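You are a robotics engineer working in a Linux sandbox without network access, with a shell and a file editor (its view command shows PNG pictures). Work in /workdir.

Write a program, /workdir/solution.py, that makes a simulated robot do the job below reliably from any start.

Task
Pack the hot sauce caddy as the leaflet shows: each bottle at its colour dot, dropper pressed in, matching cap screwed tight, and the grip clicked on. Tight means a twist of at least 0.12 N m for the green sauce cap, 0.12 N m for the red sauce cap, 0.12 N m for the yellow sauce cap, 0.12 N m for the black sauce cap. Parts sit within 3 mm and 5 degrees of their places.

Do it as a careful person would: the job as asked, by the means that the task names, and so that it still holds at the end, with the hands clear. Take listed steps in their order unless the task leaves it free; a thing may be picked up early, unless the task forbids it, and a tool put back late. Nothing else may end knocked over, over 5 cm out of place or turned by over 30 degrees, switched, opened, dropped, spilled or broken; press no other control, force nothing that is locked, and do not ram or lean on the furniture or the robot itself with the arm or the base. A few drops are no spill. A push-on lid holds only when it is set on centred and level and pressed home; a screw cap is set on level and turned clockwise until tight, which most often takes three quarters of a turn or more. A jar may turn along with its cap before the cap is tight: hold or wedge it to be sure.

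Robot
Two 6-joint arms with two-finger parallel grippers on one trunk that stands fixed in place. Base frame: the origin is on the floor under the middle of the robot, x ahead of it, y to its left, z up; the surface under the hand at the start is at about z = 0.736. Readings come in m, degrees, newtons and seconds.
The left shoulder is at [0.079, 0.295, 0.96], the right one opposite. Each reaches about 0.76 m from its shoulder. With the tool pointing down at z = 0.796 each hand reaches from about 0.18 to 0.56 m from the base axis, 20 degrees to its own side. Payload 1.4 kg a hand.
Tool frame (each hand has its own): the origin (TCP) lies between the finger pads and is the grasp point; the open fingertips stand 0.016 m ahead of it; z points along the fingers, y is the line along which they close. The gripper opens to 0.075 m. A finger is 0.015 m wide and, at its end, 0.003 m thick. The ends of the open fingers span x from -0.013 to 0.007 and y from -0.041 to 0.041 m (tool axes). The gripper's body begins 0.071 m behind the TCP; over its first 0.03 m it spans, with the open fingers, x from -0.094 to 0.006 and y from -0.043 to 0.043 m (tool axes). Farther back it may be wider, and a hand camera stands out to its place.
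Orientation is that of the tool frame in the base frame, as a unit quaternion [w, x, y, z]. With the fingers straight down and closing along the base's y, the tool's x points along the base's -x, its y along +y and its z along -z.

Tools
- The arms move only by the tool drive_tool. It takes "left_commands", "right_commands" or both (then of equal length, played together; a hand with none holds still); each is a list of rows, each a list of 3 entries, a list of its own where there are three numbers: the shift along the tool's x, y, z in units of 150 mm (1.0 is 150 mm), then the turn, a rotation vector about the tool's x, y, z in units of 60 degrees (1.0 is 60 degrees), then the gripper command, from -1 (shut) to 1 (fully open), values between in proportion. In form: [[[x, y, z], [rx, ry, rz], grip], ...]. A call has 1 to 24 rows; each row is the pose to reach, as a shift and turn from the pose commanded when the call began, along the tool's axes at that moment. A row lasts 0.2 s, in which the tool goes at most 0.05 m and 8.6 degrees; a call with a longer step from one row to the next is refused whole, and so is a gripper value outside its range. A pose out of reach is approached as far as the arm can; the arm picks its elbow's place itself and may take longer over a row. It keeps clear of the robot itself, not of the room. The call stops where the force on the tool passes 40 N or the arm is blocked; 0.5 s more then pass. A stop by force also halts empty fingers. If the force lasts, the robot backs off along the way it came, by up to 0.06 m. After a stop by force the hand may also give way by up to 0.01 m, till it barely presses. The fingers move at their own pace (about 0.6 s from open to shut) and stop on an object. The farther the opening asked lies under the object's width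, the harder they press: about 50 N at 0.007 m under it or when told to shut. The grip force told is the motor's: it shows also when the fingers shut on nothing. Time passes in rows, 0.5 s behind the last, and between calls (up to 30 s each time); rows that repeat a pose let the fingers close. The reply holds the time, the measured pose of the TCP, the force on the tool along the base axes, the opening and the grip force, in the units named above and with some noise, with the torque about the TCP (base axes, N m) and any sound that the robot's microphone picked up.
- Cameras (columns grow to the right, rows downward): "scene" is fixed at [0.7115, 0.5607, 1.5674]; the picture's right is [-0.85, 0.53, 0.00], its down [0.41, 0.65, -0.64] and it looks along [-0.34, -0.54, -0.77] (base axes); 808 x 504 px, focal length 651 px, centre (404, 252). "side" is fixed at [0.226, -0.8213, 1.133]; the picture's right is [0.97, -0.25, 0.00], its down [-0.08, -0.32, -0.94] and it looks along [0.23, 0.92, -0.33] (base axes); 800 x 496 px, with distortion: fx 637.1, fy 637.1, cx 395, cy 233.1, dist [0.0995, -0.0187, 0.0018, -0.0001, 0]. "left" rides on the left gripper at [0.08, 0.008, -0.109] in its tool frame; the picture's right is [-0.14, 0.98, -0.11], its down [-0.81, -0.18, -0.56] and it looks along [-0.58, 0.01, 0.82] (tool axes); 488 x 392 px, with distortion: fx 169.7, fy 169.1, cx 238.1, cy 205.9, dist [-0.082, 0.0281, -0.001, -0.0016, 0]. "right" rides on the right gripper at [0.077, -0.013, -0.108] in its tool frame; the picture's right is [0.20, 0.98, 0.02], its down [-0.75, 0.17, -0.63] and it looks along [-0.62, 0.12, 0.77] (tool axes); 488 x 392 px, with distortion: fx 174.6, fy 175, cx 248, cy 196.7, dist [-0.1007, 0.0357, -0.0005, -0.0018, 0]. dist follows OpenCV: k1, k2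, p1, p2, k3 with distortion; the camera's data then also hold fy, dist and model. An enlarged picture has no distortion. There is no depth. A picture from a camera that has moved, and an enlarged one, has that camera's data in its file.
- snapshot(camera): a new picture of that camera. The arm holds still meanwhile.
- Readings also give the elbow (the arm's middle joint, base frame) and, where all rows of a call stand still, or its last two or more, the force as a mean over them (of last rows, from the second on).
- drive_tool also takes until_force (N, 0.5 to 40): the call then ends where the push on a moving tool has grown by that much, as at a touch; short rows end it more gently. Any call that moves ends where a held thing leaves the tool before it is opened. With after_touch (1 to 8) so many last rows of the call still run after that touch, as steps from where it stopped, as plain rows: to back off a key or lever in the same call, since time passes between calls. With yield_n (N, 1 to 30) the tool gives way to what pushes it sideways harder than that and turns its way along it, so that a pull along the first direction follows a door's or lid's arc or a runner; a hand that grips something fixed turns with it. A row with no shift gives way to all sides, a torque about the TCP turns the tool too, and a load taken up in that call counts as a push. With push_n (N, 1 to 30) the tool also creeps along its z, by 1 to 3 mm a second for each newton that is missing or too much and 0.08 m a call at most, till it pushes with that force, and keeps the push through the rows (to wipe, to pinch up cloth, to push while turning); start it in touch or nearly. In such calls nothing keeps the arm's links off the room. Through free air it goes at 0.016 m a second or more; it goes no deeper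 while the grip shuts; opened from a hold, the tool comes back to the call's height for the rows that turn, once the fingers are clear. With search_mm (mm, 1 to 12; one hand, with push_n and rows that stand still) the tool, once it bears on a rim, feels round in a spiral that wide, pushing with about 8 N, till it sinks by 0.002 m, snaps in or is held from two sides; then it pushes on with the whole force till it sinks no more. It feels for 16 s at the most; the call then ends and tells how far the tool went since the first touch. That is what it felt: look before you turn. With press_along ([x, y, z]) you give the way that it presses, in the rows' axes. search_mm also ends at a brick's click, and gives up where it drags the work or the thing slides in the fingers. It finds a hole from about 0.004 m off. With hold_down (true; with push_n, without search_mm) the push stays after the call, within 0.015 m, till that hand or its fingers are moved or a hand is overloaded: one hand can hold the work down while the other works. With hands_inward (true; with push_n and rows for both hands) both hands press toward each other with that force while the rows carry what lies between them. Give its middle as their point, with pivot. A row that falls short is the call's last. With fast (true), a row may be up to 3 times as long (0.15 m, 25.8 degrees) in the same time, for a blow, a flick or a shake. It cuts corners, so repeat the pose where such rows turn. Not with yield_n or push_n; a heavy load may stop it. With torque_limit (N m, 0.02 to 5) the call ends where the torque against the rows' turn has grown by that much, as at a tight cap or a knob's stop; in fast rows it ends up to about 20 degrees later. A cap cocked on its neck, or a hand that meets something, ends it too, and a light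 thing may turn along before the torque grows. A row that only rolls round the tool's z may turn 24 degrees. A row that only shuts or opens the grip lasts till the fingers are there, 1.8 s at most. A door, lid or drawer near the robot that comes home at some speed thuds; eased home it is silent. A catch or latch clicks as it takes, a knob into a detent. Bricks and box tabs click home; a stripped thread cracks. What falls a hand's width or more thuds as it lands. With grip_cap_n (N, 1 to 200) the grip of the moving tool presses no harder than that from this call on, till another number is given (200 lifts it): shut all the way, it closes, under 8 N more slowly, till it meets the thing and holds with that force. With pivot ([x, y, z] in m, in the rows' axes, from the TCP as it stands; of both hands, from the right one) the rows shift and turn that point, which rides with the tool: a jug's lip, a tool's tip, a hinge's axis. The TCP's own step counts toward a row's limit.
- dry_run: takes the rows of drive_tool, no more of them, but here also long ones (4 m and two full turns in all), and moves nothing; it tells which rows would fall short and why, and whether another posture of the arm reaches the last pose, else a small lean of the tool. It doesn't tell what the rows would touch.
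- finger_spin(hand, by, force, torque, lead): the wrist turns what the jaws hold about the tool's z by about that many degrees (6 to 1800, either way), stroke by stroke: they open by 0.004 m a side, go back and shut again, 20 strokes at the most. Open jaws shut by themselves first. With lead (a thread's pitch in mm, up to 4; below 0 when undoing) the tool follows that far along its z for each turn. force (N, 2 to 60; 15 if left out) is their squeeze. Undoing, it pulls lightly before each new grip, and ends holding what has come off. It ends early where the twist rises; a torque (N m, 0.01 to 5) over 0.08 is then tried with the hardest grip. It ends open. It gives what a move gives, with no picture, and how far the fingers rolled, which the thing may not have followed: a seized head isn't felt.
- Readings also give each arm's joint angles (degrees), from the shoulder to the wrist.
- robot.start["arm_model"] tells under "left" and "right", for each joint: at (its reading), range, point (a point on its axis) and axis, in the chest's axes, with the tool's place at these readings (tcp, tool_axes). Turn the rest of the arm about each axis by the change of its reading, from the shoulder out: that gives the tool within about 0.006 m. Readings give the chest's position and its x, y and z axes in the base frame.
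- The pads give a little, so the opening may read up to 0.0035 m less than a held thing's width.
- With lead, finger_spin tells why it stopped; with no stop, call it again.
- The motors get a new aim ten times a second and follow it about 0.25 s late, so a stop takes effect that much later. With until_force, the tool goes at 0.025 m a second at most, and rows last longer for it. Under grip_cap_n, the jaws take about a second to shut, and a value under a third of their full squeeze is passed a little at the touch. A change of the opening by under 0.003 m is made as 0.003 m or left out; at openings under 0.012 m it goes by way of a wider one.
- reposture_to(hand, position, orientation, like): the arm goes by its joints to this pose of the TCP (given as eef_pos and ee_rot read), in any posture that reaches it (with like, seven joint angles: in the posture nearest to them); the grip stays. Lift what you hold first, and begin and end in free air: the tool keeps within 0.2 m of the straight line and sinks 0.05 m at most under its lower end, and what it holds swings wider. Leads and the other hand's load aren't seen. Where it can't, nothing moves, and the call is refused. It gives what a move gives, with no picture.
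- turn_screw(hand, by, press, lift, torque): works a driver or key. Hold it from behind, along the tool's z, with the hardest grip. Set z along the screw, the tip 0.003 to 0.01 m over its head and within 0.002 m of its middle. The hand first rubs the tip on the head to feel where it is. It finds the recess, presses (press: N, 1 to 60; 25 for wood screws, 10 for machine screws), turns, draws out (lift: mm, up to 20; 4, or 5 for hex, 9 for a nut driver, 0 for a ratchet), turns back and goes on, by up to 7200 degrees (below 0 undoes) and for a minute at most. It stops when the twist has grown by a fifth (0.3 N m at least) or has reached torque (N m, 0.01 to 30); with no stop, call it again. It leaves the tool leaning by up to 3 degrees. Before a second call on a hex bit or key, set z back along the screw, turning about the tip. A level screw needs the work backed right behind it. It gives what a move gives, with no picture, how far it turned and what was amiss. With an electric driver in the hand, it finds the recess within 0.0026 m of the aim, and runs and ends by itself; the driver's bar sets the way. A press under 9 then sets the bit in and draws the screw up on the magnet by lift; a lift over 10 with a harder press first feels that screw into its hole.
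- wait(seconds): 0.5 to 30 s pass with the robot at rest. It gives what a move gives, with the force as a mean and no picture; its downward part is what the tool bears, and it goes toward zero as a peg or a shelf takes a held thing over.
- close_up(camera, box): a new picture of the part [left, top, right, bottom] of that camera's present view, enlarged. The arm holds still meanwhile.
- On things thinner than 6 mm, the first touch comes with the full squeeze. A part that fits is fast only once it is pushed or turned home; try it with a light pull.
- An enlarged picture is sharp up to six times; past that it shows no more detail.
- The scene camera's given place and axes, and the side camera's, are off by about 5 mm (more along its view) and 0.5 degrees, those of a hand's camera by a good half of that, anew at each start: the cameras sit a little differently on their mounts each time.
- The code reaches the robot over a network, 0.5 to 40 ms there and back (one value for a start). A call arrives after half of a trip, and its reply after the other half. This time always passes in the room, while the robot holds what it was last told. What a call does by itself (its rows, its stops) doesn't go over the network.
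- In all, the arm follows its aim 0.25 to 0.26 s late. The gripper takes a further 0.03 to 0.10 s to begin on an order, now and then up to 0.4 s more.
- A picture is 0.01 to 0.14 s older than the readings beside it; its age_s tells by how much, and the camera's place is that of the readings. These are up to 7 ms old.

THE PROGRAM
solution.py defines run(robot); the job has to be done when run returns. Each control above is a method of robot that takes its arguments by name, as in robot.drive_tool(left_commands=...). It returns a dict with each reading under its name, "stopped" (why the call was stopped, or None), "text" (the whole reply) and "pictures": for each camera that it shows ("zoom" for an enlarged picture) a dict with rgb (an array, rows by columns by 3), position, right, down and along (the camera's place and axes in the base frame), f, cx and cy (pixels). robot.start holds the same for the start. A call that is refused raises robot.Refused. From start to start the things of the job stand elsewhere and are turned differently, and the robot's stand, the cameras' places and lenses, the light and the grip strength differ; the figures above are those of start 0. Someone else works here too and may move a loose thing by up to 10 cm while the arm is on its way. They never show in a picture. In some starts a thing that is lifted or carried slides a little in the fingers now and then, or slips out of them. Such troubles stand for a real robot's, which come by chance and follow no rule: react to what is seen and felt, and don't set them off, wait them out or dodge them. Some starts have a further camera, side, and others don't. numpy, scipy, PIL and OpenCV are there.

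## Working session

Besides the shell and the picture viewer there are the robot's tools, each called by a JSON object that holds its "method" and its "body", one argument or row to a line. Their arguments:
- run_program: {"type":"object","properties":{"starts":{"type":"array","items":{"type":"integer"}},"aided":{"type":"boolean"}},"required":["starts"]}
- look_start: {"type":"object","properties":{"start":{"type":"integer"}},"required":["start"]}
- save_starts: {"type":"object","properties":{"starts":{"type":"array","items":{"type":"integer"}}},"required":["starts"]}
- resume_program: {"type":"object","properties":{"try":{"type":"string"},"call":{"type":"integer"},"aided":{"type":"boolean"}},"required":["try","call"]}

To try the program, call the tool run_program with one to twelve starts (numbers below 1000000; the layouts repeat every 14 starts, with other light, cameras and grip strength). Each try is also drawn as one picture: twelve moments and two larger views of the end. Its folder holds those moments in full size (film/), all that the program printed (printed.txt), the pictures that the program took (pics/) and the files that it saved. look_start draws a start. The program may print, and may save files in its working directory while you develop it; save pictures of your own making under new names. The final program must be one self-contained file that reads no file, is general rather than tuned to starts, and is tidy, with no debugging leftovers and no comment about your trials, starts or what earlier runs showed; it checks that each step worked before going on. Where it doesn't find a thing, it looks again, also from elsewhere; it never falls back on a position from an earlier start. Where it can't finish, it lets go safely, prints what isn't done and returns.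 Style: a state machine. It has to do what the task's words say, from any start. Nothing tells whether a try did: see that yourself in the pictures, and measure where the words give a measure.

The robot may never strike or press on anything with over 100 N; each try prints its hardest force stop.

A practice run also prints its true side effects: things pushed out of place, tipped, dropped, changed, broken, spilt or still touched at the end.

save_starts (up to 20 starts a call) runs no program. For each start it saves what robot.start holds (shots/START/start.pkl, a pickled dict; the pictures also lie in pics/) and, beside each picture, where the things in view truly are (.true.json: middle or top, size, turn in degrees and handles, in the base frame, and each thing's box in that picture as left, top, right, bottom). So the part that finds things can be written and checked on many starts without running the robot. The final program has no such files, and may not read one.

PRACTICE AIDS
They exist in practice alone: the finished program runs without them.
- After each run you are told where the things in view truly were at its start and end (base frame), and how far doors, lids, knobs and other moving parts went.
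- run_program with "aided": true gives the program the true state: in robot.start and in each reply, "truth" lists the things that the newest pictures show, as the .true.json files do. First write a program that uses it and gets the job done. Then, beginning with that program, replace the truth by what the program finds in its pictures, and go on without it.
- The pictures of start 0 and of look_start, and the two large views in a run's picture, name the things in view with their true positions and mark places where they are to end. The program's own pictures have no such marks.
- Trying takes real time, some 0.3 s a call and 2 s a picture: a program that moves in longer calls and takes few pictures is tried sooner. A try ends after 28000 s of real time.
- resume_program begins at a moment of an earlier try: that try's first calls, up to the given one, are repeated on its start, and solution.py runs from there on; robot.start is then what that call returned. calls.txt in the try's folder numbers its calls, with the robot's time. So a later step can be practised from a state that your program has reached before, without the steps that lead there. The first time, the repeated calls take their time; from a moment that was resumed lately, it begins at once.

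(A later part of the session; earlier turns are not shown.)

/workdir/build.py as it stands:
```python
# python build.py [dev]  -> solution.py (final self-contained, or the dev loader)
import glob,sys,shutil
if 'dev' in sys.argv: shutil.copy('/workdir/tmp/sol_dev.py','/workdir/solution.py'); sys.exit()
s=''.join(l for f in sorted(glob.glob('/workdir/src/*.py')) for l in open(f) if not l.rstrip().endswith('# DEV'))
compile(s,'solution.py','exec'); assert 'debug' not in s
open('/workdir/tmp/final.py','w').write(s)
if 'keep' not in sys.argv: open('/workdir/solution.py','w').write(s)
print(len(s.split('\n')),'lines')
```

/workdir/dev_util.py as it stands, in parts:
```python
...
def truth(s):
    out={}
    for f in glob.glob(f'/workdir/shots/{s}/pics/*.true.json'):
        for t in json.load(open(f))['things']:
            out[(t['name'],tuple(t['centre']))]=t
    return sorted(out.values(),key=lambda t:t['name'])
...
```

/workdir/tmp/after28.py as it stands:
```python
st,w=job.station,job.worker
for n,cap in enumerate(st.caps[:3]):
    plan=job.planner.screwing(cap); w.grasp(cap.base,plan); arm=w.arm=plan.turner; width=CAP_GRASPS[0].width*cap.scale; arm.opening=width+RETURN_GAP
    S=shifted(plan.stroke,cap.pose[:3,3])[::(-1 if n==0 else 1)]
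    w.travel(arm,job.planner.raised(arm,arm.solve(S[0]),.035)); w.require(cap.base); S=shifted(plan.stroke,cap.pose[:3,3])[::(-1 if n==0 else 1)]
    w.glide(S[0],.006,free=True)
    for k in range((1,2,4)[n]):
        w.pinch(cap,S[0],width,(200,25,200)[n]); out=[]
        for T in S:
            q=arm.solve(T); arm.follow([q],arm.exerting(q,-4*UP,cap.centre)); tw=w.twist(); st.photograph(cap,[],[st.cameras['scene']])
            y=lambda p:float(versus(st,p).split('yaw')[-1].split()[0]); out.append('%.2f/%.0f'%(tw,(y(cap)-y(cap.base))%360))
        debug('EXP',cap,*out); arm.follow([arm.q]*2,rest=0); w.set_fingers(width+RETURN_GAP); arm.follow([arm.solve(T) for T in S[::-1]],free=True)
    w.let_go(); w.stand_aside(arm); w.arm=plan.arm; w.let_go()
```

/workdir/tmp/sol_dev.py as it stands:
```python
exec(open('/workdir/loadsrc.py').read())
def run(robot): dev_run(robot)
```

{"method": "run_program", "body": {
  "starts": [35,37,38,39,40,41]
}}

```text
start 35: the program ran to its end; ended at 2269 s after 2596 calls; force stops 0; side effects: none; picture: runs/045_start35/film.png
truly, at the start (base frame, m): sauce caddy middle [0.487, -0.014, 0.777], turned 140.0 degrees; low divider middle [0.504, -0.229, 0.783], turned 94.0 degrees; tall divider middle [0.575, -0.224, 0.849], turned 94.0 degrees; green sauce bottle middle [0.446, 0.288, 0.829], turned 132.0 degrees; red sauce bottle middle [0.469, 0.149, 0.829], turned 14.0 degrees; yellow sauce bottle middle [0.684, 0.357, 0.769], turned -83.0 degrees; black sauce bottle middle [0.587, 0.204, 0.829], turned 88.0 degrees; caddy grip middle [0.428, -0.177, 0.772], turned 42.0 degrees; dropper insert middle [0.367, -0.163, 0.771], turned -134.0 degrees; green sauce cap middle [0.383, 0.126, 0.774],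 turned -92.0 degrees; dropper insert middle [0.445, -0.331, 0.768], turned -32.0 degrees; red sauce cap middle [0.402, 0.415, 0.765], turned 40.0 degrees; dropper insert middle [0.543, -0.325, 0.768], turned 31.0 degrees; yellow sauce cap middle [0.353, 0.196, 0.774], turned 7.0 degrees; dropper insert middle [0.362, -0.239, 0.768], turned -174.0 degrees; black sauce cap middle [0.328, 0.233, 0.774], turned -90.0 degrees
truly, at the end (base frame, m): sauce caddy middle [0.39, -0.002, 0.777], turned 180.0 degrees; low divider middle [0.389, -0.002, 0.78], turned 90.0 degrees; tall divider middle [0.389, -0.002, 0.846], turned 180.0 degrees; green sauce bottle middle [0.42, 0.024, 0.826], turned -148.0 degrees; red sauce bottle middle [0.36, 0.026, 0.826], turned -24.0 degrees; yellow sauce bottle middle [0.42, -0.03, 0.826], turned -75.0 degrees; black sauce bottle middle [0.358, -0.03, 0.826], turned 124.0 degrees; caddy grip middle [0.389, -0.002, 0.935], turned 0.0 degrees; dropper insert middle [0.36, 0.026, 0.899], turned -126.0 degrees; green sauce cap middle [0.42, 0.024, 0.897], turned 153.0 degrees; dropper insert middle [0.42, -0.03, 0.899], turned -4.0 degrees; red sauce cap middle [0.36, 0.026, 0.897], turned 152.0 degrees; yellow sauce cap middle [0.42, -0.03, 0.897], turned -168.0 degrees; dropper insert middle [0.358, -0.03, 0.899], turned 80.0 degrees; black sauce cap middle [0.358, -0.03, 0.897], turned 79.0 degrees; bottle board middle [0.461, 0.223, 0.754], turned -84.0 degrees
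CAPS: the red cap isn't where it was
The caddy is packed.

start 37: the program ran to its end; ended at 1861 s after 2015 calls; force stops 0; side effects: none; picture: runs/045_start37/film.png
truly, at the start (base frame, m): sauce caddy middle [0.535, 0.013, 0.768], turned -17.0 degrees; low divider middle [0.503, -0.206, 0.773], turned 73.0 degrees; tall divider middle [0.574, -0.228, 0.842], turned 73.0 degrees; green sauce bottle middle [0.505, 0.201, 0.822], turned -142.0 degrees; red sauce bottle middle [0.583, 0.171, 0.822], turned -83.0 degrees; yellow sauce bottle middle [0.478, 0.303, 0.822], turned 110.0 degrees; black sauce bottle middle [0.582, 0.288, 0.822], turned 107.0 degrees; caddy grip middle [0.409, -0.189, 0.762], turned 47.0 degrees; dropper insert middle [0.4, -0.129, 0.758], turned -67.0 degrees; green sauce cap middle [0.407, 0.236, 0.765], turned -98.0 degrees; dropper insert middle [0.618, -0.203, 0.758], turned -54.0 degrees; red sauce cap middle [0.402, 0.411, 0.754], turned 162.0 degrees; dropper insert middle [0.451, -0.288, 0.758], turned 136.0 degrees; yellow sauce cap middle [0.372, 0.191, 0.765], turned 94.0 degrees; dropper insert middle [0.365, -0.259, 0.758], turned 92.0 degrees; black sauce cap middle [0.393, 0.307, 0.765], turned -153.0 degrees
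truly, at the end (base frame, m): sauce caddy middle [0.389, 0.055, 0.768], turned 0.0 degrees; low divider middle [0.388, 0.054, 0.77], turned 90.0 degrees; tall divider middle [0.388, 0.055, 0.839], turned 0.0 degrees; green sauce bottle middle [0.357, 0.025, 0.819], turned 135.0 degrees; red sauce bottle middle [0.421, 0.025, 0.819], turned -122.0 degrees; yellow sauce bottle middle [0.356, 0.083, 0.819], turned 29.0 degrees; black sauce bottle middle [0.42, 0.084, 0.819], turned 9.0 degrees; caddy grip middle [0.388, 0.055, 0.932], turned 0.0 degrees; dropper insert middle [0.357, 0.025, 0.895], turned -104.0 degrees; green sauce cap middle [0.357, 0.025, 0.892], turned -109.0 degrees; dropper insert middle [0.42, 0.084, 0.895], turned -4.0 degrees; red sauce cap middle [0.421, 0.025, 0.892], turned 133.0 degrees; dropper insert middle [0.356, 0.083, 0.895], turned 161.0 degrees; yellow sauce cap middle [0.356, 0.083, 0.892], turned 130.0 degrees; dropper insert middle [0.421, 0.025, 0.895], turned 178.0 degrees; black sauce cap middle [0.42, 0.084, 0.892], turned -48.0 degrees
The caddy is packed.

start 38: the program ran to its end; ended at 1168 s after 1845 calls; force stops 0; side effects: none; picture: runs/045_start38/film.png
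truly, at the start (base frame, m): sauce caddy middle [0.512, 0.14, 0.774], turned 168.0 degrees; low divider middle [0.564, -0.069, 0.78], turned 110.0 degrees; tall divider middle [0.63, -0.045, 0.844], turned 110.0 degrees; green sauce bottle middle [0.568, 0.345, 0.826], turned 142.0 degrees; red sauce bottle middle [0.567, 0.424, 0.826], turned 114.0 degrees; yellow sauce bottle middle [0.456, 0.439, 0.826], turned -75.0 degrees; black sauce bottle middle [0.472, 0.321, 0.826], turned -104.0 degrees; caddy grip middle [0.481, -0.112, 0.769], turned -57.0 degrees; dropper insert middle [0.435, -0.059, 0.766], turned -170.0 degrees; green sauce cap middle [0.341, 0.333, 0.772], turned 126.0 degrees; dropper insert middle [0.532, -0.082, 0.765], turned 69.0 degrees; red sauce cap middle [0.36, 0.553, 0.762], turned 36.0 degrees; dropper insert middle [0.387, -0.023, 0.765], turned -25.0 degrees; yellow sauce cap middle [0.362, 0.297, 0.772], turned 19.0 degrees; dropper insert middle [0.67, -0.069, 0.765], turned 113.0 degrees; black sauce cap middle [0.393, 0.407, 0.772], turned 157.0 degrees
truly, at the end (base frame, m): sauce caddy middle [0.387, 0.095, 0.774], turned 180.0 degrees; low divider middle [0.387, 0.095, 0.777], turned 90.0 degrees; tall divider middle [0.387, 0.095, 0.841], turned 180.0 degrees; green sauce bottle middle [0.418, 0.122, 0.822], turned 28.0 degrees; red sauce bottle middle [0.356, 0.123, 0.822], turned 45.0 degrees; yellow sauce bottle middle [0.417, 0.067, 0.822], turned -171.0 degrees; black sauce bottle middle [0.357, 0.067, 0.822], turned 157.0 degrees; caddy grip middle [0.481, -0.112, 0.769], turned -57.0 degrees; dropper insert middle [0.435, -0.059, 0.766], turned -170.0 degrees; green sauce cap middle [0.341, 0.333, 0.772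], turned 126.0 degrees; dropper insert middle [0.356, 0.123, 0.894], turned 119.0 degrees; red sauce cap middle [0.36, 0.553, 0.762], turned 36.0 degrees; dropper insert middle [0.418, 0.122, 0.894], turned -24.0 degrees; yellow sauce cap middle [0.362, 0.297, 0.772], turned 19.0 degrees; dropper insert middle [0.417, 0.067, 0.894], turned 150.0 degrees; black sauce cap middle [0.393, 0.407, 0.772], turned 157.0 degrees
DROPPERS: the dropper is the other way round
DROPPERS: the dropper isn't where it was
DROPPERS: no hand can move the dropper as it seems to lie
DROPPERS: no hand can move the dropper as it seems to lie
DROPPERS: the dropper isn't in sight
DROPPERS: no hand can move the dropper as it seems to lie
DROPPERS: the dropper isn't in sight
DROPPERS: the dropper isn't in sight
DROPPERS: the dropper isn't in sight
DROPPERS: no hand can move the dropper as it seems to lie
DROPPERS: the dropper is the other way round
DROPPERS: no hand can move the dropper as it seems to lie
DROPPERS: the dropper has been tried too often
Not done: grip, green cap, red cap, yellow cap, black cap, dropper

start 39: the program ran to its end; ended at 2123 s after 2430 calls; force stops 0; side effects: none; picture: runs/045_start39/film.png
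truly, at the start (base frame, m): sauce caddy middle [0.452, 0.043, 0.771], turned -5.0 degrees; low divider middle [0.486, -0.156, 0.776], turned 101.0 degrees; tall divider middle [0.534, -0.161, 0.841], turned 109.0 degrees; green sauce bottle middle [0.497, 0.26, 0.822], turned -138.0 degrees; red sauce bottle middle [0.442, 0.228, 0.822], turned 7.0 degrees; yellow sauce bottle middle [0.509, 0.339, 0.822], turned -63.0 degrees; black sauce bottle middle [0.434, 0.295, 0.822], turned -7.0 degrees; caddy grip middle [0.413, -0.134, 0.766], turned -19.0 degrees; dropper insert middle [0.45, -0.249, 0.762], turned 20.0 degrees; green sauce cap middle [0.39, 0.243, 0.769], turned -74.0 degrees; dropper insert middle [0.597, -0.189, 0.762], turned -102.0 degrees; red sauce cap middle [0.391, 0.4, 0.759], turned 129.0 degrees; dropper insert middle [0.32, -0.209, 0.754], turned -29.0 degrees; yellow sauce cap middle [0.312, 0.3, 0.769], turned 114.0 degrees; dropper insert middle [0.513, -0.313, 0.752], turned 151.0 degrees; black sauce cap middle [0.306, 0.201, 0.769], turned -81.0 degrees
truly, at the end (base frame, m): sauce caddy middle [0.388, 0.029, 0.771], turned 0.0 degrees; low divider middle [0.388, 0.029, 0.773], turned 90.0 degrees; tall divider middle [0.388, 0.029, 0.838], turned 180.0 degrees; green sauce bottle middle [0.359, 0.001, 0.819], turned 133.0 degrees; red sauce bottle middle [0.418, 0.004, 0.819], turned -47.0 degrees; yellow sauce bottle middle [0.358, 0.058, 0.819], turned -148.0 degrees; black sauce bottle middle [0.418, 0.056, 0.819], turned 86.0 degrees; caddy grip middle [0.388, 0.029, 0.925], turned 0.0 degrees; dropper insert middle [0.358, 0.058, 0.89], turned 72.0 degrees; green sauce cap middle [0.359, 0.001, 0.888], turned 108.0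 degrees; dropper insert middle [0.418, 0.004, 0.891], turned -111.0 degrees; red sauce cap middle [0.418, 0.004, 0.888], turned -111.0 degrees; dropper insert middle [0.418, 0.056, 0.89], turned 29.0 degrees; yellow sauce cap middle [0.358, 0.058, 0.888], turned 71.0 degrees; dropper insert middle [0.359, 0.001, 0.89], turned 145.0 degrees; black sauce cap middle [0.418, 0.056, 0.888], turned -122.0 degrees
BOTTLES: the left arm was stopped: stopped in row 5 (left hand): the held thing left the tool; the commanded pose is now the measured one
BOTTLES: the green bottle isn't in sight
The caddy is packed.

start 40: the program ran to its end; ended at 1983 s after 2212 calls; force stops 0; side effects: none; picture: runs/045_start40/film.png
truly, at the start (base frame, m): sauce caddy middle [0.424, -0.056, 0.756], turned -91.0 degrees; low divider middle [0.461, -0.317, 0.761], turned 73.0 degrees; tall divider middle [0.538, -0.343, 0.821], turned 75.0 degrees; green sauce bottle middle [0.658, 0.145, 0.748], turned 88.0 degrees; red sauce bottle middle [0.439, 0.136, 0.804], turned 7.0 degrees; yellow sauce bottle middle [0.438, 0.208, 0.804], turned 3.0 degrees; black sauce bottle middle [0.512, 0.195, 0.804], turned 24.0 degrees; caddy grip middle [0.401, -0.29, 0.751], turned 89.0 degrees; dropper insert middle [0.372, -0.358, 0.748], turned 99.0 degrees; green sauce cap middle [0.347, 0.205, 0.754], turned -158.0 degrees; dropper insert middle [0.495, -0.413, 0.748], turned -5.0 degrees; red sauce cap middle [0.436, 0.316, 0.744], turned 53.0 degrees; dropper insert middle [0.543, -0.248, 0.748], turned -24.0 degrees; yellow sauce cap middle [0.318, 0.071, 0.754], turned -148.0 degrees; dropper insert middle [0.331, -0.415, 0.739], turned -90.0 degrees; black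 sauce cap middle [0.352, 0.146, 0.754], turned 10.0 degrees
truly, at the end (base frame, m): sauce caddy middle [0.386, -0.024, 0.756], turned 0.0 degrees; low divider middle [0.386, -0.024, 0.758], turned 90.0 degrees; tall divider middle [0.386, -0.025, 0.819], turned 0.0 degrees; green sauce bottle middle [0.357, -0.05, 0.801], turned -56.0 degrees; red sauce bottle middle [0.415, -0.049, 0.801], turned 68.0 degrees; yellow sauce bottle middle [0.357, -0.001, 0.801], turned -67.0 degrees; black sauce bottle middle [0.415, 0.001, 0.801], turned -72.0 degrees; caddy grip middle [0.386, -0.027, 0.9], turned 1.0 degrees; dropper insert middle [0.357, -0.001, 0.867], turned -166.0 degrees; green sauce cap middle [0.357, -0.05, 0.865], turned -144.0 degrees; dropper insert middle [0.415, 0.001, 0.867], turned 59.0 degrees; red sauce cap middle [0.415, -0.049, 0.865], turned 61.0 degrees; dropper insert middle [0.415, -0.049, 0.867], turned 4.0 degrees; yellow sauce cap middle [0.357, -0.001, 0.865], turned -38.0 degrees; dropper insert middle [0.357, -0.05, 0.867], turned -73.0 degrees; black sauce cap middle [0.415, 0.001, 0.865], turned 102.0 degrees
The caddy is packed.

start 41: the program ran to its end; ended at 1767 s after 1937 calls; force stops 0; side effects: none; picture: runs/045_start41/film.png
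truly, at the start (base frame, m): sauce caddy middle [0.535, 0.033, 0.769], turned 113.0 degrees; low divider middle [0.494, -0.229, 0.775], turned 70.0 degrees; tall divider middle [0.558, -0.252, 0.837], turned 70.0 degrees; green sauce bottle middle [0.595, 0.328, 0.82], turned 117.0 degrees; red sauce bottle middle [0.607, 0.263, 0.82], turned -64.0 degrees; yellow sauce bottle middle [0.478, 0.288, 0.82], turned -119.0 degrees; black sauce bottle middle [0.538, 0.194, 0.82], turned 159.0 degrees; caddy grip middle [0.433, -0.187, 0.764], turned 54.0 degrees; dropper insert middle [0.424, -0.287, 0.761], turned 137.0 degrees; green sauce cap middle [0.426, 0.259, 0.767], turned -170.0 degrees; dropper insert middle [0.308, -0.319, 0.751], turned 35.0 degrees; red sauce cap middle [0.42, 0.446, 0.757], turned 170.0 degrees; dropper insert middle [0.355, -0.164, 0.761], turned 178.0 degrees; yellow sauce cap middle [0.336, 0.172, 0.757], turned -128.0 degrees; dropper insert middle [0.573, -0.305, 0.761], turned 158.0 degrees; black sauce cap middle [0.331, 0.264, 0.756], turned -76.0 degrees
truly, at the end (base frame, m): sauce caddy middle [0.383, 0.015, 0.769], turned 1.0 degrees; low divider middle [0.383, 0.015, 0.772], turned 90.0 degrees; tall divider middle [0.383, 0.015, 0.835], turned 1.0 degrees; green sauce bottle middle [0.354, -0.013, 0.816], turned 151.0 degrees; red sauce bottle middle [0.412, -0.012, 0.816], turned -73.0 degrees; yellow sauce bottle middle [0.353, 0.041, 0.816], turned 177.0 degrees; black sauce bottle middle [0.412, 0.042, 0.816], turned 70.0 degrees; caddy grip middle [0.383, 0.015, 0.92], turned 1.0 degrees; dropper insert middle [0.353, 0.041, 0.886], turned -167.0 degrees; green sauce cap middle [0.354, -0.013, 0.883], turned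 -139.0 degrees; dropper insert middle [0.354, -0.013, 0.886], turned 43.0 degrees; red sauce cap middle [0.412, -0.012, 0.883], turned -166.0 degrees; dropper insert middle [0.412, -0.012, 0.886], turned -167.0 degrees; yellow sauce cap middle [0.353, 0.041, 0.883], turned -73.0 degrees; dropper insert middle [0.412, 0.042, 0.886], turned -152.0 degrees; black sauce cap middle [0.412, 0.042, 0.883], turned -19.0 degrees
The caddy is packed.
```

```bash
cd /workdir && cp solution.py tmp/final_045.py && ls runs/045_start38 runs/045_start38/film && ls runs/045_start38/pics | wc -l && python - <<'E'
import dev_util
for s in (10,24,38):
    print(s,[(t['centre'],t['yaw'],t['tilt']) for t in dev_util.truth(s) if 'dropper' in t['name'] or 'grip' in t['name']])
E
grep -n "dropper" runs/043_start24/log.txt | grep -v "  fit\|candidate\|line_up" | sed 's/  */ /g' | cut -c1-170 | head -50
```

```text
runs/045_start38:
calls.txt
film
film.png
pics
printed.txt
solution.py

runs/045_start38/film:
00_0s.png
01_40s.png
02_89s.png
03_130s.png
04_183s.png
05_254s.png
06_396s.png
07_545s.png
08_695s.png
09_832s.png
10_1024s.png
11_1168s.png
2594
10 [([0.481, -0.112, 0.769], -57.0, 0), ([0.435, -0.059, 0.766], -170.0, 50), ([0.532, -0.082, 0.765], 69.0, 0), ([0.387, -0.023, 0.765], -25.0, 0)]
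24 [([0.481, -0.112, 0.769], -57.0, 0), ([0.435, -0.059, 0.766], -170.0, 50), ([0.532, -0.082, 0.765], 69.0, 0), ([0.387, -0.023, 0.765], -25.0, 0), ([0.67, -0.069, 0.765], 113.0, 0)]
38 [([0.481, -0.112, 0.769], -57.0, 0), ([0.435, -0.059, 0.766], -170.0, 50), ([0.532, -0.082, 0.765], 69.0, 0), ([0.387, -0.023, 0.765], -25.0, 0), ([0.67, -0.069, 0.765], 113.0, 0)]
65:[108] found dropper [387.5 -23.5 766.5] yaw -6.8 tilt 0.2 | true [387.0 -23.0 765.0] yaw -25.0 tilt 0
68:[111] found dropper [531.9 -83.0 766.6] yaw -14.1 tilt 0.2 | true [532.0 -82.0 765.0] yaw 69.0 tilt 0
72:[115] found dropper [434.6 -59.2 767.4] yaw -40.8 tilt 49.9 | true [435.0 -59.0 766.0] yaw -170.0 tilt 50
80:[121] MISSING dropper [ 0.0 0.0 756.8] yaw 0.0 tilt 0.0 | true [387.0 -23.0 765.0] yaw -25.0 tilt 0
102:[216] found dropper [669.1 -69.1 766.3] yaw -86.3 tilt 148.2 | true [670.0 -69.0 765.0] yaw 113.0 tilt 0
305:[761] fetch dropper direct 1.7 plan 1.7 left [ 0.5 -0.1 26.1] slant 0 goal [419.6 128.6 138.5] [-0.0 0.0 1.0]
310:[776] grasp dropper [388.1 -24.6 767.2] yaw -6.9 tilt 0.1 | true [387.0 -22.0 766.0] yaw -25.0 tilt 0 gap 11.5 of 12.7
312:[780] held dropper [387.4 -23.2 783.1] yaw -6.8 tilt 0.3 | true [387.0 -21.0 781.0] yaw -25.0 tilt 0 [-0.3 -0.2 -0.0] [ 0.8 0.0 -0.0]
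329:[817] inserted [ 0.0 -0.1 0.3] t[ 0.2 -0.0] dropper [420.2 128.0 896.0] yaw -0.1 tilt 0.2 | true [419.0 130.0 894.0] yaw -18.0 tilt 0 || green bottle [420.2 128.1 824
330:[817] judge dropper True [ 0.0 -0.1 0.3] t[ 0.2 -0.0]
332:[817] fetch dropper direct 2.1 plan 2.1 right [-2.1 -2.1 26.1] slant 20 goal [357.9 129.5 138.5] [-0.0 0.0 1.0]
338:[827] grasp dropper [532.6 -84.1 767.4] yaw -14.4 tilt 0.1 | true [533.0 -82.0 766.0] yaw 68.0 tilt 1 gap 11.5 of 12.7
340:[830] held dropper [531.2 -84.5 781.0] yaw -14.0 tilt 1.0 | true [531.0 -83.0 779.0] yaw 68.0 tilt 1 [ 0.5 0.7 -0.2] [-0.9 -0.0 0.3]
360:[873] inserted [0.2 0.1 0.2] t[0.3 0.3] dropper [357.6 129.2 896.3] yaw 0.1 tilt 0.2 | true [357.0 131.0 894.0] yaw 86.0 tilt 0 || red bottle [357.4 129.2 824.5] yaw 
361:[873] judge dropper True [0.2 0.1 0.2] t[0.3 0.3]
363:[873] fetch dropper direct 3.8 plan 3.8 right [-3.8 1.0 25.5] slant 20 goal [419.2 73.7 138.4] [-0.0 0.0 1.0]
368:[888] grasp dropper [435.1 -60.4 768.3] yaw -40.4 tilt 50.3 | true [435.0 -59.0 766.0] yaw -171.0 tilt 50 gap 11.5 of 12.7
370:[891] held dropper [435.3 -58.9 781.9] yaw -40.7 tilt 50.2 | true [436.0 -58.0 779.0] yaw -171.0 tilt 51 [0.1 0.2 0.0] [-0.5 0.0 0.6]
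389:[920] inserted [ 0.1 -0.1 0.6] t[0.2 1.2] dropper [418.8 73.6 896.6] yaw 135.0 tilt 1.1 | true [418.0 75.0 894.0] yaw -6.0 tilt 0 || yellow bottle [418.6 73.6 824.5] 
390:[920] judge dropper True [ 0.1 -0.1 0.6] t[0.2 1.2]
392:[920] fetch dropper direct inf plan inf
393:[920] TROUBLE DROPPERS no hand can move the dropper as it seems to lie
409:[992] found dropper [670.1 -71.2 766.9] yaw -96.6 tilt 0.8 | true [670.0 -69.0 765.0] yaw 113.0 tilt 0
411:[992] fetch dropper direct 2.9 plan 2.9 right [ 1.7 -6.5 24.0] slant 45 goal [358.7 73.7 138.4] [-0.0 0.0 1.0]
416:[1003] grasp dropper [669.9 -71.2 766.8] yaw -96.6 tilt 0.4 | true [670.0 -70.0 765.0] yaw 113.0 tilt 0 gap 11.5 of 12.7
418:[1008] held dropper [668.8 -72.7 775.9] yaw -96.7 tilt 0.7 | true [669.0 -71.0 774.0] yaw 113.0 tilt 0 [-0.1 0.5 0.1] [0.7 0.1 0.7]
436:[1049] inserted [-0.1 -0.3 0.4] t[0.1 0.2] dropper [358.9 73.3 895.8] yaw -45.1 tilt 0.4 | true [358.0 75.0 894.0] yaw 165.0 tilt 0 || black bottle [358.8 73.4 823.8]
437:[1049] judge dropper True [-0.1 -0.3 0.4] t[0.1 0.2]
```

View /workdir/runs/045_start38/film.png

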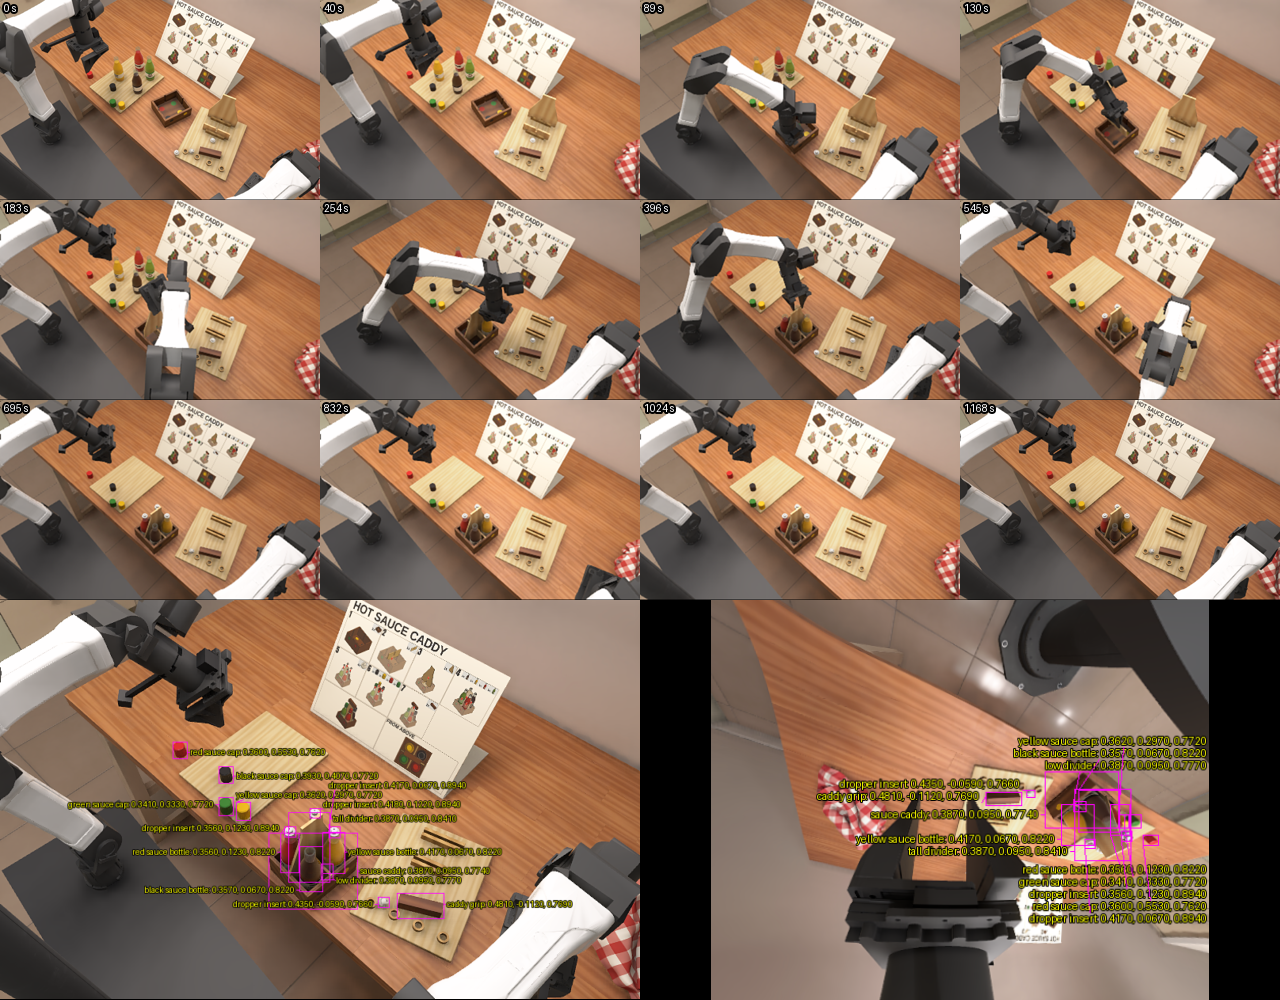

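```bash
cd /workdir && echo "17 19 22 23 27 29 31 34 36 43 45 52 53" > noside.txt && echo "47" > flip.txt && rm -f tmp/after28.py && python build.py dev && for s in 35 37 39 40 41; do rm -rf runs/045_start$s/pics; done; df -h . | tail -1
```

```text
/dev/vda        252G   11G   71G  14% /
```

{"method": "run_program", "body": {
  "starts": [38,42,43,44,45,47,52,53],
  "aided": true
}}

```text
start 38: the program ran to its end; ended at 2452 s after 2720 calls; force stops 0; side effects: none; picture: runs/046_start38/film.png
truly, at the start (base frame, m): sauce caddy middle [0.512, 0.14, 0.774], turned 168.0 degrees; low divider middle [0.564, -0.069, 0.78], turned 110.0 degrees; tall divider middle [0.63, -0.045, 0.844], turned 110.0 degrees; green sauce bottle middle [0.568, 0.345, 0.826], turned 142.0 degrees; red sauce bottle middle [0.567, 0.424, 0.826], turned 114.0 degrees; yellow sauce bottle middle [0.456, 0.439, 0.826], turned -75.0 degrees; black sauce bottle middle [0.472, 0.321, 0.826], turned -104.0 degrees; caddy grip middle [0.481, -0.112, 0.769], turned -57.0 degrees; dropper insert middle [0.435, -0.059, 0.766], turned -170.0 degrees; green sauce cap middle [0.341, 0.333, 0.772], turned 126.0 degrees; dropper insert middle [0.532, -0.082, 0.765], turned 69.0 degrees; red sauce cap middle [0.36, 0.553, 0.762], turned 36.0 degrees; dropper insert middle [0.387, -0.023, 0.765], turned -25.0 degrees; yellow sauce cap middle [0.362, 0.297, 0.772], turned 19.0 degrees; dropper insert middle [0.67, -0.069, 0.765], turned 113.0 degrees; black sauce cap middle [0.393, 0.407, 0.772], turned 157.0 degrees
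truly, at the end (base frame, m): sauce caddy middle [0.386, 0.093, 0.774], turned -179.0 degrees; low divider middle [0.386, 0.093, 0.777], turned 91.0 degrees; tall divider middle [0.386, 0.093, 0.841], turned -179.0 degrees; green sauce bottle middle [0.417, 0.122, 0.822], turned 28.0 degrees; red sauce bottle middle [0.356, 0.12, 0.822], turned 43.0 degrees; yellow sauce bottle middle [0.419, 0.065, 0.822], turned -171.0 degrees; black sauce bottle middle [0.356, 0.065, 0.822], turned 149.0 degrees; caddy grip middle [0.386, 0.093, 0.929], turned 1.0 degrees; dropper insert middle [0.419, 0.065, 0.894], turned -105.0 degrees; green sauce cap middle [0.417, 0.122, 0.892], turned 92.0 degrees; dropper insert middle [0.356, 0.12, 0.894], turned 69.0 degrees; red sauce cap middle [0.356, 0.12, 0.892], turned 149.0 degrees; dropper insert middle [0.417, 0.122, 0.894], turned -8.0 degrees; yellow sauce cap middle [0.419, 0.065, 0.892], turned -157.0 degrees; dropper insert middle [0.356, 0.065, 0.894], turned 139.0 degrees; black sauce cap middle [0.356, 0.065, 0.892], turned -80.0 degrees
DROPPERS: the dropper isn't where it was
DROPPERS: the dropper isn't where it was
The caddy is packed.

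start 42: the program ran to its end; ended at 1697 s after 1884 calls; force stops 0; side effects: none; picture: runs/046_start42/film.png
truly, at the start (base frame, m): sauce caddy middle [0.558, 0.03, 0.762], turned -17.0 degrees; low divider middle [0.569, -0.201, 0.767], turned 104.0 degrees; tall divider middle [0.617, -0.18, 0.829], turned 103.0 degrees; green sauce bottle middle [0.445, 0.283, 0.811], turned 23.0 degrees; red sauce bottle middle [0.43, 0.204, 0.811], turned 142.0 degrees; yellow sauce bottle middle [0.557, 0.163, 0.811], turned -61.0 degrees; black sauce bottle middle [0.575, 0.261, 0.811], turned 97.0 degrees; caddy grip middle [0.489, -0.159, 0.756], turned -138.0 degrees; dropper insert middle [0.422, -0.325, 0.744], turned -19.0 degrees; green sauce cap middle [0.352, 0.278, 0.76], turned -94.0 degrees; dropper insert middle [0.383, -0.287, 0.744], turned -66.0 degrees; red sauce cap middle [0.381, 0.375, 0.75], turned -63.0 degrees; dropper insert middle [0.552, -0.295, 0.753], turned -171.0 degrees; yellow sauce cap middle [0.368, 0.182, 0.76], turned -41.0 degrees; dropper insert middle [0.598, -0.323, 0.744], turned 120.0 degrees; black sauce cap middle [0.338, 0.138, 0.76], turned -128.0 degrees
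truly, at the end (base frame, m): sauce caddy middle [0.388, -0.001, 0.762], turned 0.0 degrees; low divider middle [0.388, -0.001, 0.764], turned -90.0 degrees; tall divider middle [0.388, -0.001, 0.826], turned 180.0 degrees; green sauce bottle middle [0.359, -0.028, 0.808], turned -74.0 degrees; red sauce bottle middle [0.416, -0.026, 0.808], turned 87.0 degrees; yellow sauce bottle middle [0.358, 0.025, 0.808], turned -114.0 degrees; black sauce bottle middle [0.418, 0.025, 0.808], turned -4.0 degrees; caddy grip middle [0.388, -0.001, 0.909], turned 180.0 degrees; dropper insert middle [0.359, -0.028, 0.876], turned -42.0 degrees; green sauce cap middle [0.359, -0.028, 0.874], turned -65.0 degrees; dropper insert middle [0.416, -0.026, 0.876], turned -107.0 degrees; red sauce cap middle [0.416, -0.026, 0.874], turned -67.0 degrees; dropper insert middle [0.358, 0.025, 0.876], turned -121.0 degrees; yellow sauce cap middle [0.358, 0.025, 0.874], turned 3.0 degrees; dropper insert middle [0.418, 0.025, 0.876], turned 164.0 degrees; black sauce cap middle [0.418, 0.025, 0.874], turned -41.0 degrees
The caddy is packed.

start 43: the program ran to its end; ended at 1018 s after 1336 calls; force stops 0; side effects: none; picture: runs/046_start43/film.png
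truly, at the start (base frame, m): sauce caddy middle [0.594, -0.051, 0.766], turned -94.0 degrees; low divider middle [0.541, -0.249, 0.772], turned 77.0 degrees; tall divider middle [0.582, -0.276, 0.833], turned 76.0 degrees; green sauce bottle middle [0.49, 0.128, 0.815], turned 137.0 degrees; red sauce bottle middle [0.619, 0.187, 0.815], turned 132.0 degrees; yellow sauce bottle middle [0.468, 0.243, 0.815], turned -8.0 degrees; black sauce bottle middle [0.568, 0.28, 0.815], turned -179.0 degrees; caddy grip middle [0.475, -0.194, 0.761], turned 161.0 degrees; dropper insert middle [0.474, -0.31, 0.758], turned -35.0 degrees; green sauce cap middle [0.374, 0.137, 0.765], turned -177.0 degrees; dropper insert middle [0.608, -0.377, 0.75], turned -142.0 degrees; red sauce cap middle [0.37, 0.292, 0.765], turned -127.0 degrees; dropper insert middle [0.509, -0.399, 0.749], turned -166.0 degrees; yellow sauce cap middle [0.413, 0.105, 0.765], turned -81.0 degrees; dropper insert middle [0.38, -0.297, 0.758], turned 72.0 degrees; black sauce cap middle [0.433, 0.195, 0.765], turned 97.0 degrees
truly, at the end (base frame, m): sauce caddy middle [0.387, -0.026, 0.766], turned 0.0 degrees; low divider middle [0.387, -0.026, 0.769], turned 90.0 degrees; tall divider middle [0.387, -0.026, 0.83], turned -180.0 degrees; green sauce bottle middle [0.358, -0.052, 0.812], turned 51.0 degrees; red sauce bottle middle [0.416, -0.051, 0.812], turned 153.0 degrees; yellow sauce bottle middle [0.359, -0.002, 0.812], turned -77.0 degrees; black sauce bottle middle [0.416, 0.0, 0.812], turned 83.0 degrees; caddy grip middle [0.475, -0.194, 0.761], turned 161.0 degrees; dropper insert middle [0.359, -0.002, 0.88], turned -16.0 degrees; green sauce cap middle [0.374, 0.137, 0.765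], turned -177.0 degrees; dropper insert middle [0.577, -0.37, 0.749], turned -115.0 degrees; red sauce cap middle [0.37, 0.292, 0.765], turned -127.0 degrees; dropper insert middle [0.358, -0.052, 0.88], turned -129.0 degrees; yellow sauce cap middle [0.413, 0.105, 0.765], turned -81.0 degrees; dropper insert middle [0.416, -0.051, 0.88], turned 58.0 degrees; black sauce cap middle [0.433, 0.195, 0.765], turned 97.0 degrees
DROPPERS: the fingers missed the dropper
DROPPERS: no hand can move the dropper as it seems to lie
DROPPERS: no hand can move the dropper as it seems to lie
DROPPERS: the dropper isn't in sight
DROPPERS: no hand can move the dropper as it seems to lie
DROPPERS: the dropper isn't in sight
DROPPERS: no hand can move the dropper as it seems to lie
DROPPERS: the dropper isn't in sight
DROPPERS: no hand can move the dropper as it seems to lie
DROPPERS: no hand can move the dropper as it seems to lie
DROPPERS: the dropper has been tried too often
Not done: grip, green cap, red cap, yellow cap, black cap, dropper

start 44: the program ran to its end; ended at 1844 s after 2135 calls; force stops 0; side effects: none; picture: runs/046_start44/film.png
truly, at the start (base frame, m): sauce caddy middle [0.496, -0.066, 0.773], turned 147.0 degrees; low divider middle [0.451, -0.268, 0.778], turned 75.0 degrees; tall divider middle [0.515, -0.285, 0.84], turned 75.0 degrees; green sauce bottle middle [0.438, 0.241, 0.823], turned -80.0 degrees; red sauce bottle middle [0.42, 0.134, 0.823], turned 87.0 degrees; yellow sauce bottle middle [0.518, 0.117, 0.823], turned -79.0 degrees; black sauce bottle middle [0.563, 0.201, 0.823], turned 11.0 degrees; caddy grip middle [0.397, -0.223, 0.768], turned -176.0 degrees; dropper insert middle [0.437, -0.398, 0.755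], turned -42.0 degrees; green sauce cap middle [0.325, 0.191, 0.772], turned 156.0 degrees; dropper insert middle [0.37, -0.394, 0.755], turned 101.0 degrees; red sauce cap middle [0.366, 0.313, 0.772], turned 152.0 degrees; dropper insert middle [0.544, -0.273, 0.765], turned -88.0 degrees; yellow sauce cap middle [0.381, 0.169, 0.772], turned -10.0 degrees; dropper insert middle [0.334, -0.308, 0.765], turned 90.0 degrees; black sauce cap middle [0.353, 0.261, 0.772], turned 42.0 degrees
truly, at the end (base frame, m): sauce caddy middle [0.384, -0.013, 0.773], turned 180.0 degrees; low divider middle [0.384, -0.013, 0.775], turned 90.0 degrees; tall divider middle [0.384, -0.013, 0.837], turned 0.0 degrees; green sauce bottle middle [0.413, 0.013, 0.819], turned -17.0 degrees; red sauce bottle middle [0.355, 0.014, 0.819], turned 26.0 degrees; yellow sauce bottle middle [0.414, -0.039, 0.819], turned -53.0 degrees; black sauce bottle middle [0.355, -0.039, 0.819], turned 0.0 degrees; caddy grip middle [0.384, -0.013, 0.92], turned -180.0 degrees; dropper insert middle [0.413, 0.013, 0.887], turned 28.0 degrees; green sauce cap middle [0.413, 0.013, 0.885], turned -93.0 degrees; dropper insert middle [0.355, 0.014, 0.887], turned -149.0 degrees; red sauce cap middle [0.355, 0.014, 0.885], turned 132.0 degrees; yellow sauce cap middle [0.414, -0.039, 0.885], turned 11.0 degrees; dropper insert middle [0.414, -0.039, 0.887], turned 60.0 degrees; black sauce cap middle [0.355, -0.039, 0.885], turned 30.0 degrees; divider board middle [0.424, -0.261, 0.759], turned -105.0 degrees
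The caddy is packed.

start 45: the program ran to its end; ended at 2348 s after 2356 calls; force stops 0; side effects: none; picture: runs/046_start45/film.png
truly, at the start (base frame, m): sauce caddy middle [0.524, 0.031, 0.76], turned -26.0 degrees; low divider middle [0.524, -0.172, 0.766], turned 81.0 degrees; tall divider middle [0.569, -0.164, 0.828], turned 83.0 degrees; green sauce bottle middle [0.513, 0.287, 0.81], turned 59.0 degrees; red sauce bottle middle [0.624, 0.279, 0.81], turned 135.0 degrees; yellow sauce bottle middle [0.584, 0.231, 0.81], turned 77.0 degrees; black sauce bottle middle [0.488, 0.204, 0.81], turned -177.0 degrees; caddy grip middle [0.452, -0.077, 0.755], turned 142.0 degrees; dropper insert middle [0.442, -0.253, 0.752], turned 44.0 degrees; green sauce cap middle [0.398, 0.306, 0.758], turned 20.0 degrees; dropper insert middle [0.364, -0.094, 0.742], turned 77.0 degrees; red sauce cap middle [0.483, 0.474, 0.748], turned 124.0 degrees; dropper insert middle [0.535, -0.289, 0.742], turned -43.0 degrees; yellow sauce cap middle [0.42, 0.226, 0.758], turned 83.0 degrees; dropper insert middle [0.633, -0.229, 0.742], turned 44.0 degrees; black sauce cap middle [0.413, 0.268, 0.758], turned -89.0 degrees
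truly, at the end (base frame, m): sauce caddy middle [0.401, 0.054, 0.76], turned 0.0 degrees; low divider middle [0.4, 0.054, 0.763], turned 90.0 degrees; tall divider middle [0.401, 0.054, 0.825], turned 180.0 degrees; green sauce bottle middle [0.371, 0.027, 0.807], turned -98.0 degrees; red sauce bottle middle [0.429, 0.028, 0.807], turned -174.0 degrees; yellow sauce bottle middle [0.372, 0.081, 0.807], turned 12.0 degrees; black sauce bottle middle [0.431, 0.082, 0.807], turned -49.0 degrees; caddy grip middle [0.401, 0.054, 0.91], turned 179.0 degrees; dropper insert middle [0.431, 0.082, 0.876], turned 91.0 degrees; green sauce cap middle [0.371, 0.027, 0.874], turned -37.0 degrees; dropper insert middle [0.371, 0.027, 0.876], turned 34.0 degrees; red sauce cap middle [0.429, 0.028, 0.874], turned 21.0 degrees; dropper insert middle [0.429, 0.028, 0.876], turned 83.0 degrees; yellow sauce cap middle [0.372, 0.081, 0.874], turned -7.0 degrees; dropper insert middle [0.372, 0.081, 0.876], turned 79.0 degrees; black sauce cap middle [0.431, 0.082, 0.874], turned -162.0 degrees
BOTTLES: the black bottle isn't where it was
The caddy is packed.

start 47: the program ran to its end; ended at 2075 s after 2361 calls; force stops 0; side effects: none; picture: runs/046_start47/film.png
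truly, at the start (base frame, m): sauce caddy middle [0.528, 0.037, 0.775], turned -79.0 degrees; low divider middle [0.516, -0.196, 0.78], turned 98.0 degrees; tall divider middle [0.567, -0.187, 0.849], turned 105.0 degrees; green sauce bottle middle [0.658, 0.291, 0.829], turned -67.0 degrees; red sauce bottle middle [0.581, 0.171, 0.829], turned 149.0 degrees; yellow sauce bottle middle [0.67, 0.166, 0.829], turned -131.0 degrees; black sauce bottle middle [0.528, 0.265, 0.829], turned 100.0 degrees; caddy grip middle [0.45, -0.224, 0.769], turned -115.0 degrees; dropper insert middle [0.561, -0.096, 0.765], turned 110.0 degrees; green sauce cap middle [0.358, 0.242, 0.76], turned -93.0 degrees; dropper insert middle [0.49, -0.34, 0.755], turned -64.0 degrees; red sauce cap middle [0.444, 0.432, 0.762], turned 7.0 degrees; dropper insert middle [0.487, -0.277, 0.765], turned -160.0 degrees; yellow sauce cap middle [0.455, 0.217, 0.772], turned -51.0 degrees; dropper insert middle [0.356, -0.258, 0.765], turned -99.0 degrees; black sauce cap middle [0.398, 0.281, 0.772], turned -123.0 degrees
truly, at the end (base frame, m): sauce caddy middle [0.39, 0.003, 0.775], turned 0.0 degrees; low divider middle [0.39, 0.003, 0.777], turned -90.0 degrees; tall divider middle [0.39, 0.003, 0.846], turned -179.0 degrees; green sauce bottle middle [0.359, -0.027, 0.826], turned -32.0 degrees; red sauce bottle middle [0.423, -0.025, 0.826], turned 97.0 degrees; yellow sauce bottle middle [0.358, 0.034, 0.826], turned 161.0 degrees; black sauce bottle middle [0.421, 0.032, 0.826], turned 167.0 degrees; caddy grip middle [0.39, 0.003, 0.939], turned -180.0 degrees; dropper insert middle [0.358, 0.034, 0.902], turned 120.0 degrees; green sauce cap middle [0.359, -0.027, 0.899],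 turned -121.0 degrees; dropper insert middle [0.423, -0.025, 0.902], turned 7.0 degrees; red sauce cap middle [0.423, -0.025, 0.899], turned 35.0 degrees; dropper insert middle [0.421, 0.032, 0.902], turned -122.0 degrees; yellow sauce cap middle [0.358, 0.034, 0.899], turned 8.0 degrees; dropper insert middle [0.359, -0.027, 0.902], turned -165.0 degrees; black sauce cap middle [0.421, 0.032, 0.899], turned 43.0 degrees
DROPPERS: the dropper isn't where it was
The caddy is packed.

start 52: the program ran to its end; ended at 2747 s after 2643 calls; force stops 0; side effects: none; picture: runs/046_start52/film.png
truly, at the start (base frame, m): sauce caddy middle [0.512, 0.14, 0.774], turned 168.0 degrees; low divider middle [0.564, -0.069, 0.78], turned 110.0 degrees; tall divider middle [0.63, -0.045, 0.844], turned 110.0 degrees; green sauce bottle middle [0.568, 0.345, 0.826], turned 142.0 degrees; red sauce bottle middle [0.567, 0.424, 0.826], turned 114.0 degrees; yellow sauce bottle middle [0.456, 0.439, 0.826], turned -75.0 degrees; black sauce bottle middle [0.472, 0.321, 0.826], turned -104.0 degrees; caddy grip middle [0.481, -0.112, 0.769], turned -57.0 degrees; dropper insert middle [0.435, -0.059, 0.766], turned -170.0 degrees; green sauce cap middle [0.341, 0.333, 0.772], turned 126.0 degrees; dropper insert middle [0.532, -0.082, 0.765], turned 69.0 degrees; red sauce cap middle [0.36, 0.553, 0.762], turned 36.0 degrees; dropper insert middle [0.387, -0.023, 0.765], turned -25.0 degrees; yellow sauce cap middle [0.362, 0.297, 0.772], turned 19.0 degrees; dropper insert middle [0.67, -0.069, 0.765], turned 113.0 degrees; black sauce cap middle [0.393, 0.407, 0.772], turned 157.0 degrees
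truly, at the end (base frame, m): sauce caddy middle [0.389, 0.094, 0.774], turned -180.0 degrees; low divider middle [0.389, 0.094, 0.777], turned 90.0 degrees; tall divider middle [0.389, 0.094, 0.841], turned -180.0 degrees; green sauce bottle middle [0.42, 0.121, 0.822], turned 24.0 degrees; red sauce bottle middle [0.359, 0.121, 0.822], turned 45.0 degrees; yellow sauce bottle middle [0.42, 0.066, 0.822], turned -171.0 degrees; black sauce bottle middle [0.359, 0.068, 0.822], turned 157.0 degrees; caddy grip middle [0.389, 0.094, 0.929], turned 0.0 degrees; dropper insert middle [0.359, 0.068, 0.894], turned -126.0 degrees; green sauce cap middle [0.42, 0.121, 0.892], turned 90.0 degrees; dropper insert middle [0.359, 0.121, 0.894], turned 114.0 degrees; red sauce cap middle [0.359, 0.121, 0.892], turned 167.0 degrees; dropper insert middle [0.42, 0.121, 0.894], turned -20.0 degrees; yellow sauce cap middle [0.42, 0.066, 0.892], turned -160.0 degrees; black sauce cap middle [0.359, 0.068, 0.892], turned -76.0 degrees; bottle board middle [0.471, 0.4, 0.752], turned -85.0 degrees
DROPPERS: the dropper isn't where it was
DROPPERS: the dropper isn't where it was
DROPPERS: the dropper is the other way round
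DROPPERS: the dropper is the other way round
DROPPERS: the fingers missed the dropper
The caddy is packed.

start 53: the program ran to its end; ended at 1953 s after 1896 calls; force stops 0; side effects: none; picture: runs/046_start53/film.png
truly, at the start (base frame, m): sauce caddy middle [0.452, 0.043, 0.771], turned -5.0 degrees; low divider middle [0.486, -0.156, 0.776], turned 101.0 degrees; tall divider middle [0.534, -0.161, 0.841], turned 109.0 degrees; green sauce bottle middle [0.497, 0.26, 0.822], turned -138.0 degrees; red sauce bottle middle [0.442, 0.228, 0.822], turned 7.0 degrees; yellow sauce bottle middle [0.509, 0.339, 0.822], turned -63.0 degrees; black sauce bottle middle [0.434, 0.295, 0.822], turned -7.0 degrees; caddy grip middle [0.413, -0.134, 0.766], turned -19.0 degrees; dropper insert middle [0.45, -0.249, 0.762], turned 20.0 degrees; green sauce cap middle [0.39, 0.243, 0.769], turned -74.0 degrees; dropper insert middle [0.597, -0.189, 0.762], turned -102.0 degrees; red sauce cap middle [0.391, 0.4, 0.759], turned 129.0 degrees; dropper insert middle [0.32, -0.209, 0.754], turned -29.0 degrees; yellow sauce cap middle [0.312, 0.3, 0.769], turned 114.0 degrees; dropper insert middle [0.513, -0.313, 0.752], turned 151.0 degrees; black sauce cap middle [0.306, 0.201, 0.769], turned -81.0 degrees
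truly, at the end (base frame, m): sauce caddy middle [0.389, 0.028, 0.771], turned 0.0 degrees; low divider middle [0.389, 0.029, 0.773], turned 90.0 degrees; tall divider middle [0.389, 0.028, 0.838], turned -180.0 degrees; green sauce bottle middle [0.358, 0.002, 0.819], turned 125.0 degrees; red sauce bottle middle [0.421, 0.002, 0.819], turned -5.0 degrees; yellow sauce bottle middle [0.358, 0.055, 0.819], turned -146.0 degrees; black sauce bottle middle [0.419, 0.055, 0.819], turned 29.0 degrees; caddy grip middle [0.389, 0.028, 0.925], turned 0.0 degrees; dropper insert middle [0.358, 0.055, 0.89], turned 59.0 degrees; green sauce cap middle [0.358, 0.002, 0.888], turned 107.0 degrees; dropper insert middle [0.358, 0.002, 0.89], turned -34.0 degrees; red sauce cap middle [0.421, 0.002, 0.888], turned -100.0 degrees; dropper insert middle [0.419, 0.055, 0.89], turned 21.0 degrees; yellow sauce cap middle [0.358, 0.055, 0.888], turned -6.0 degrees; dropper insert middle [0.421, 0.002, 0.89], turned -171.0 degrees; black sauce cap middle [0.419, 0.055, 0.888], turned 171.0 degrees
The caddy is packed.
```

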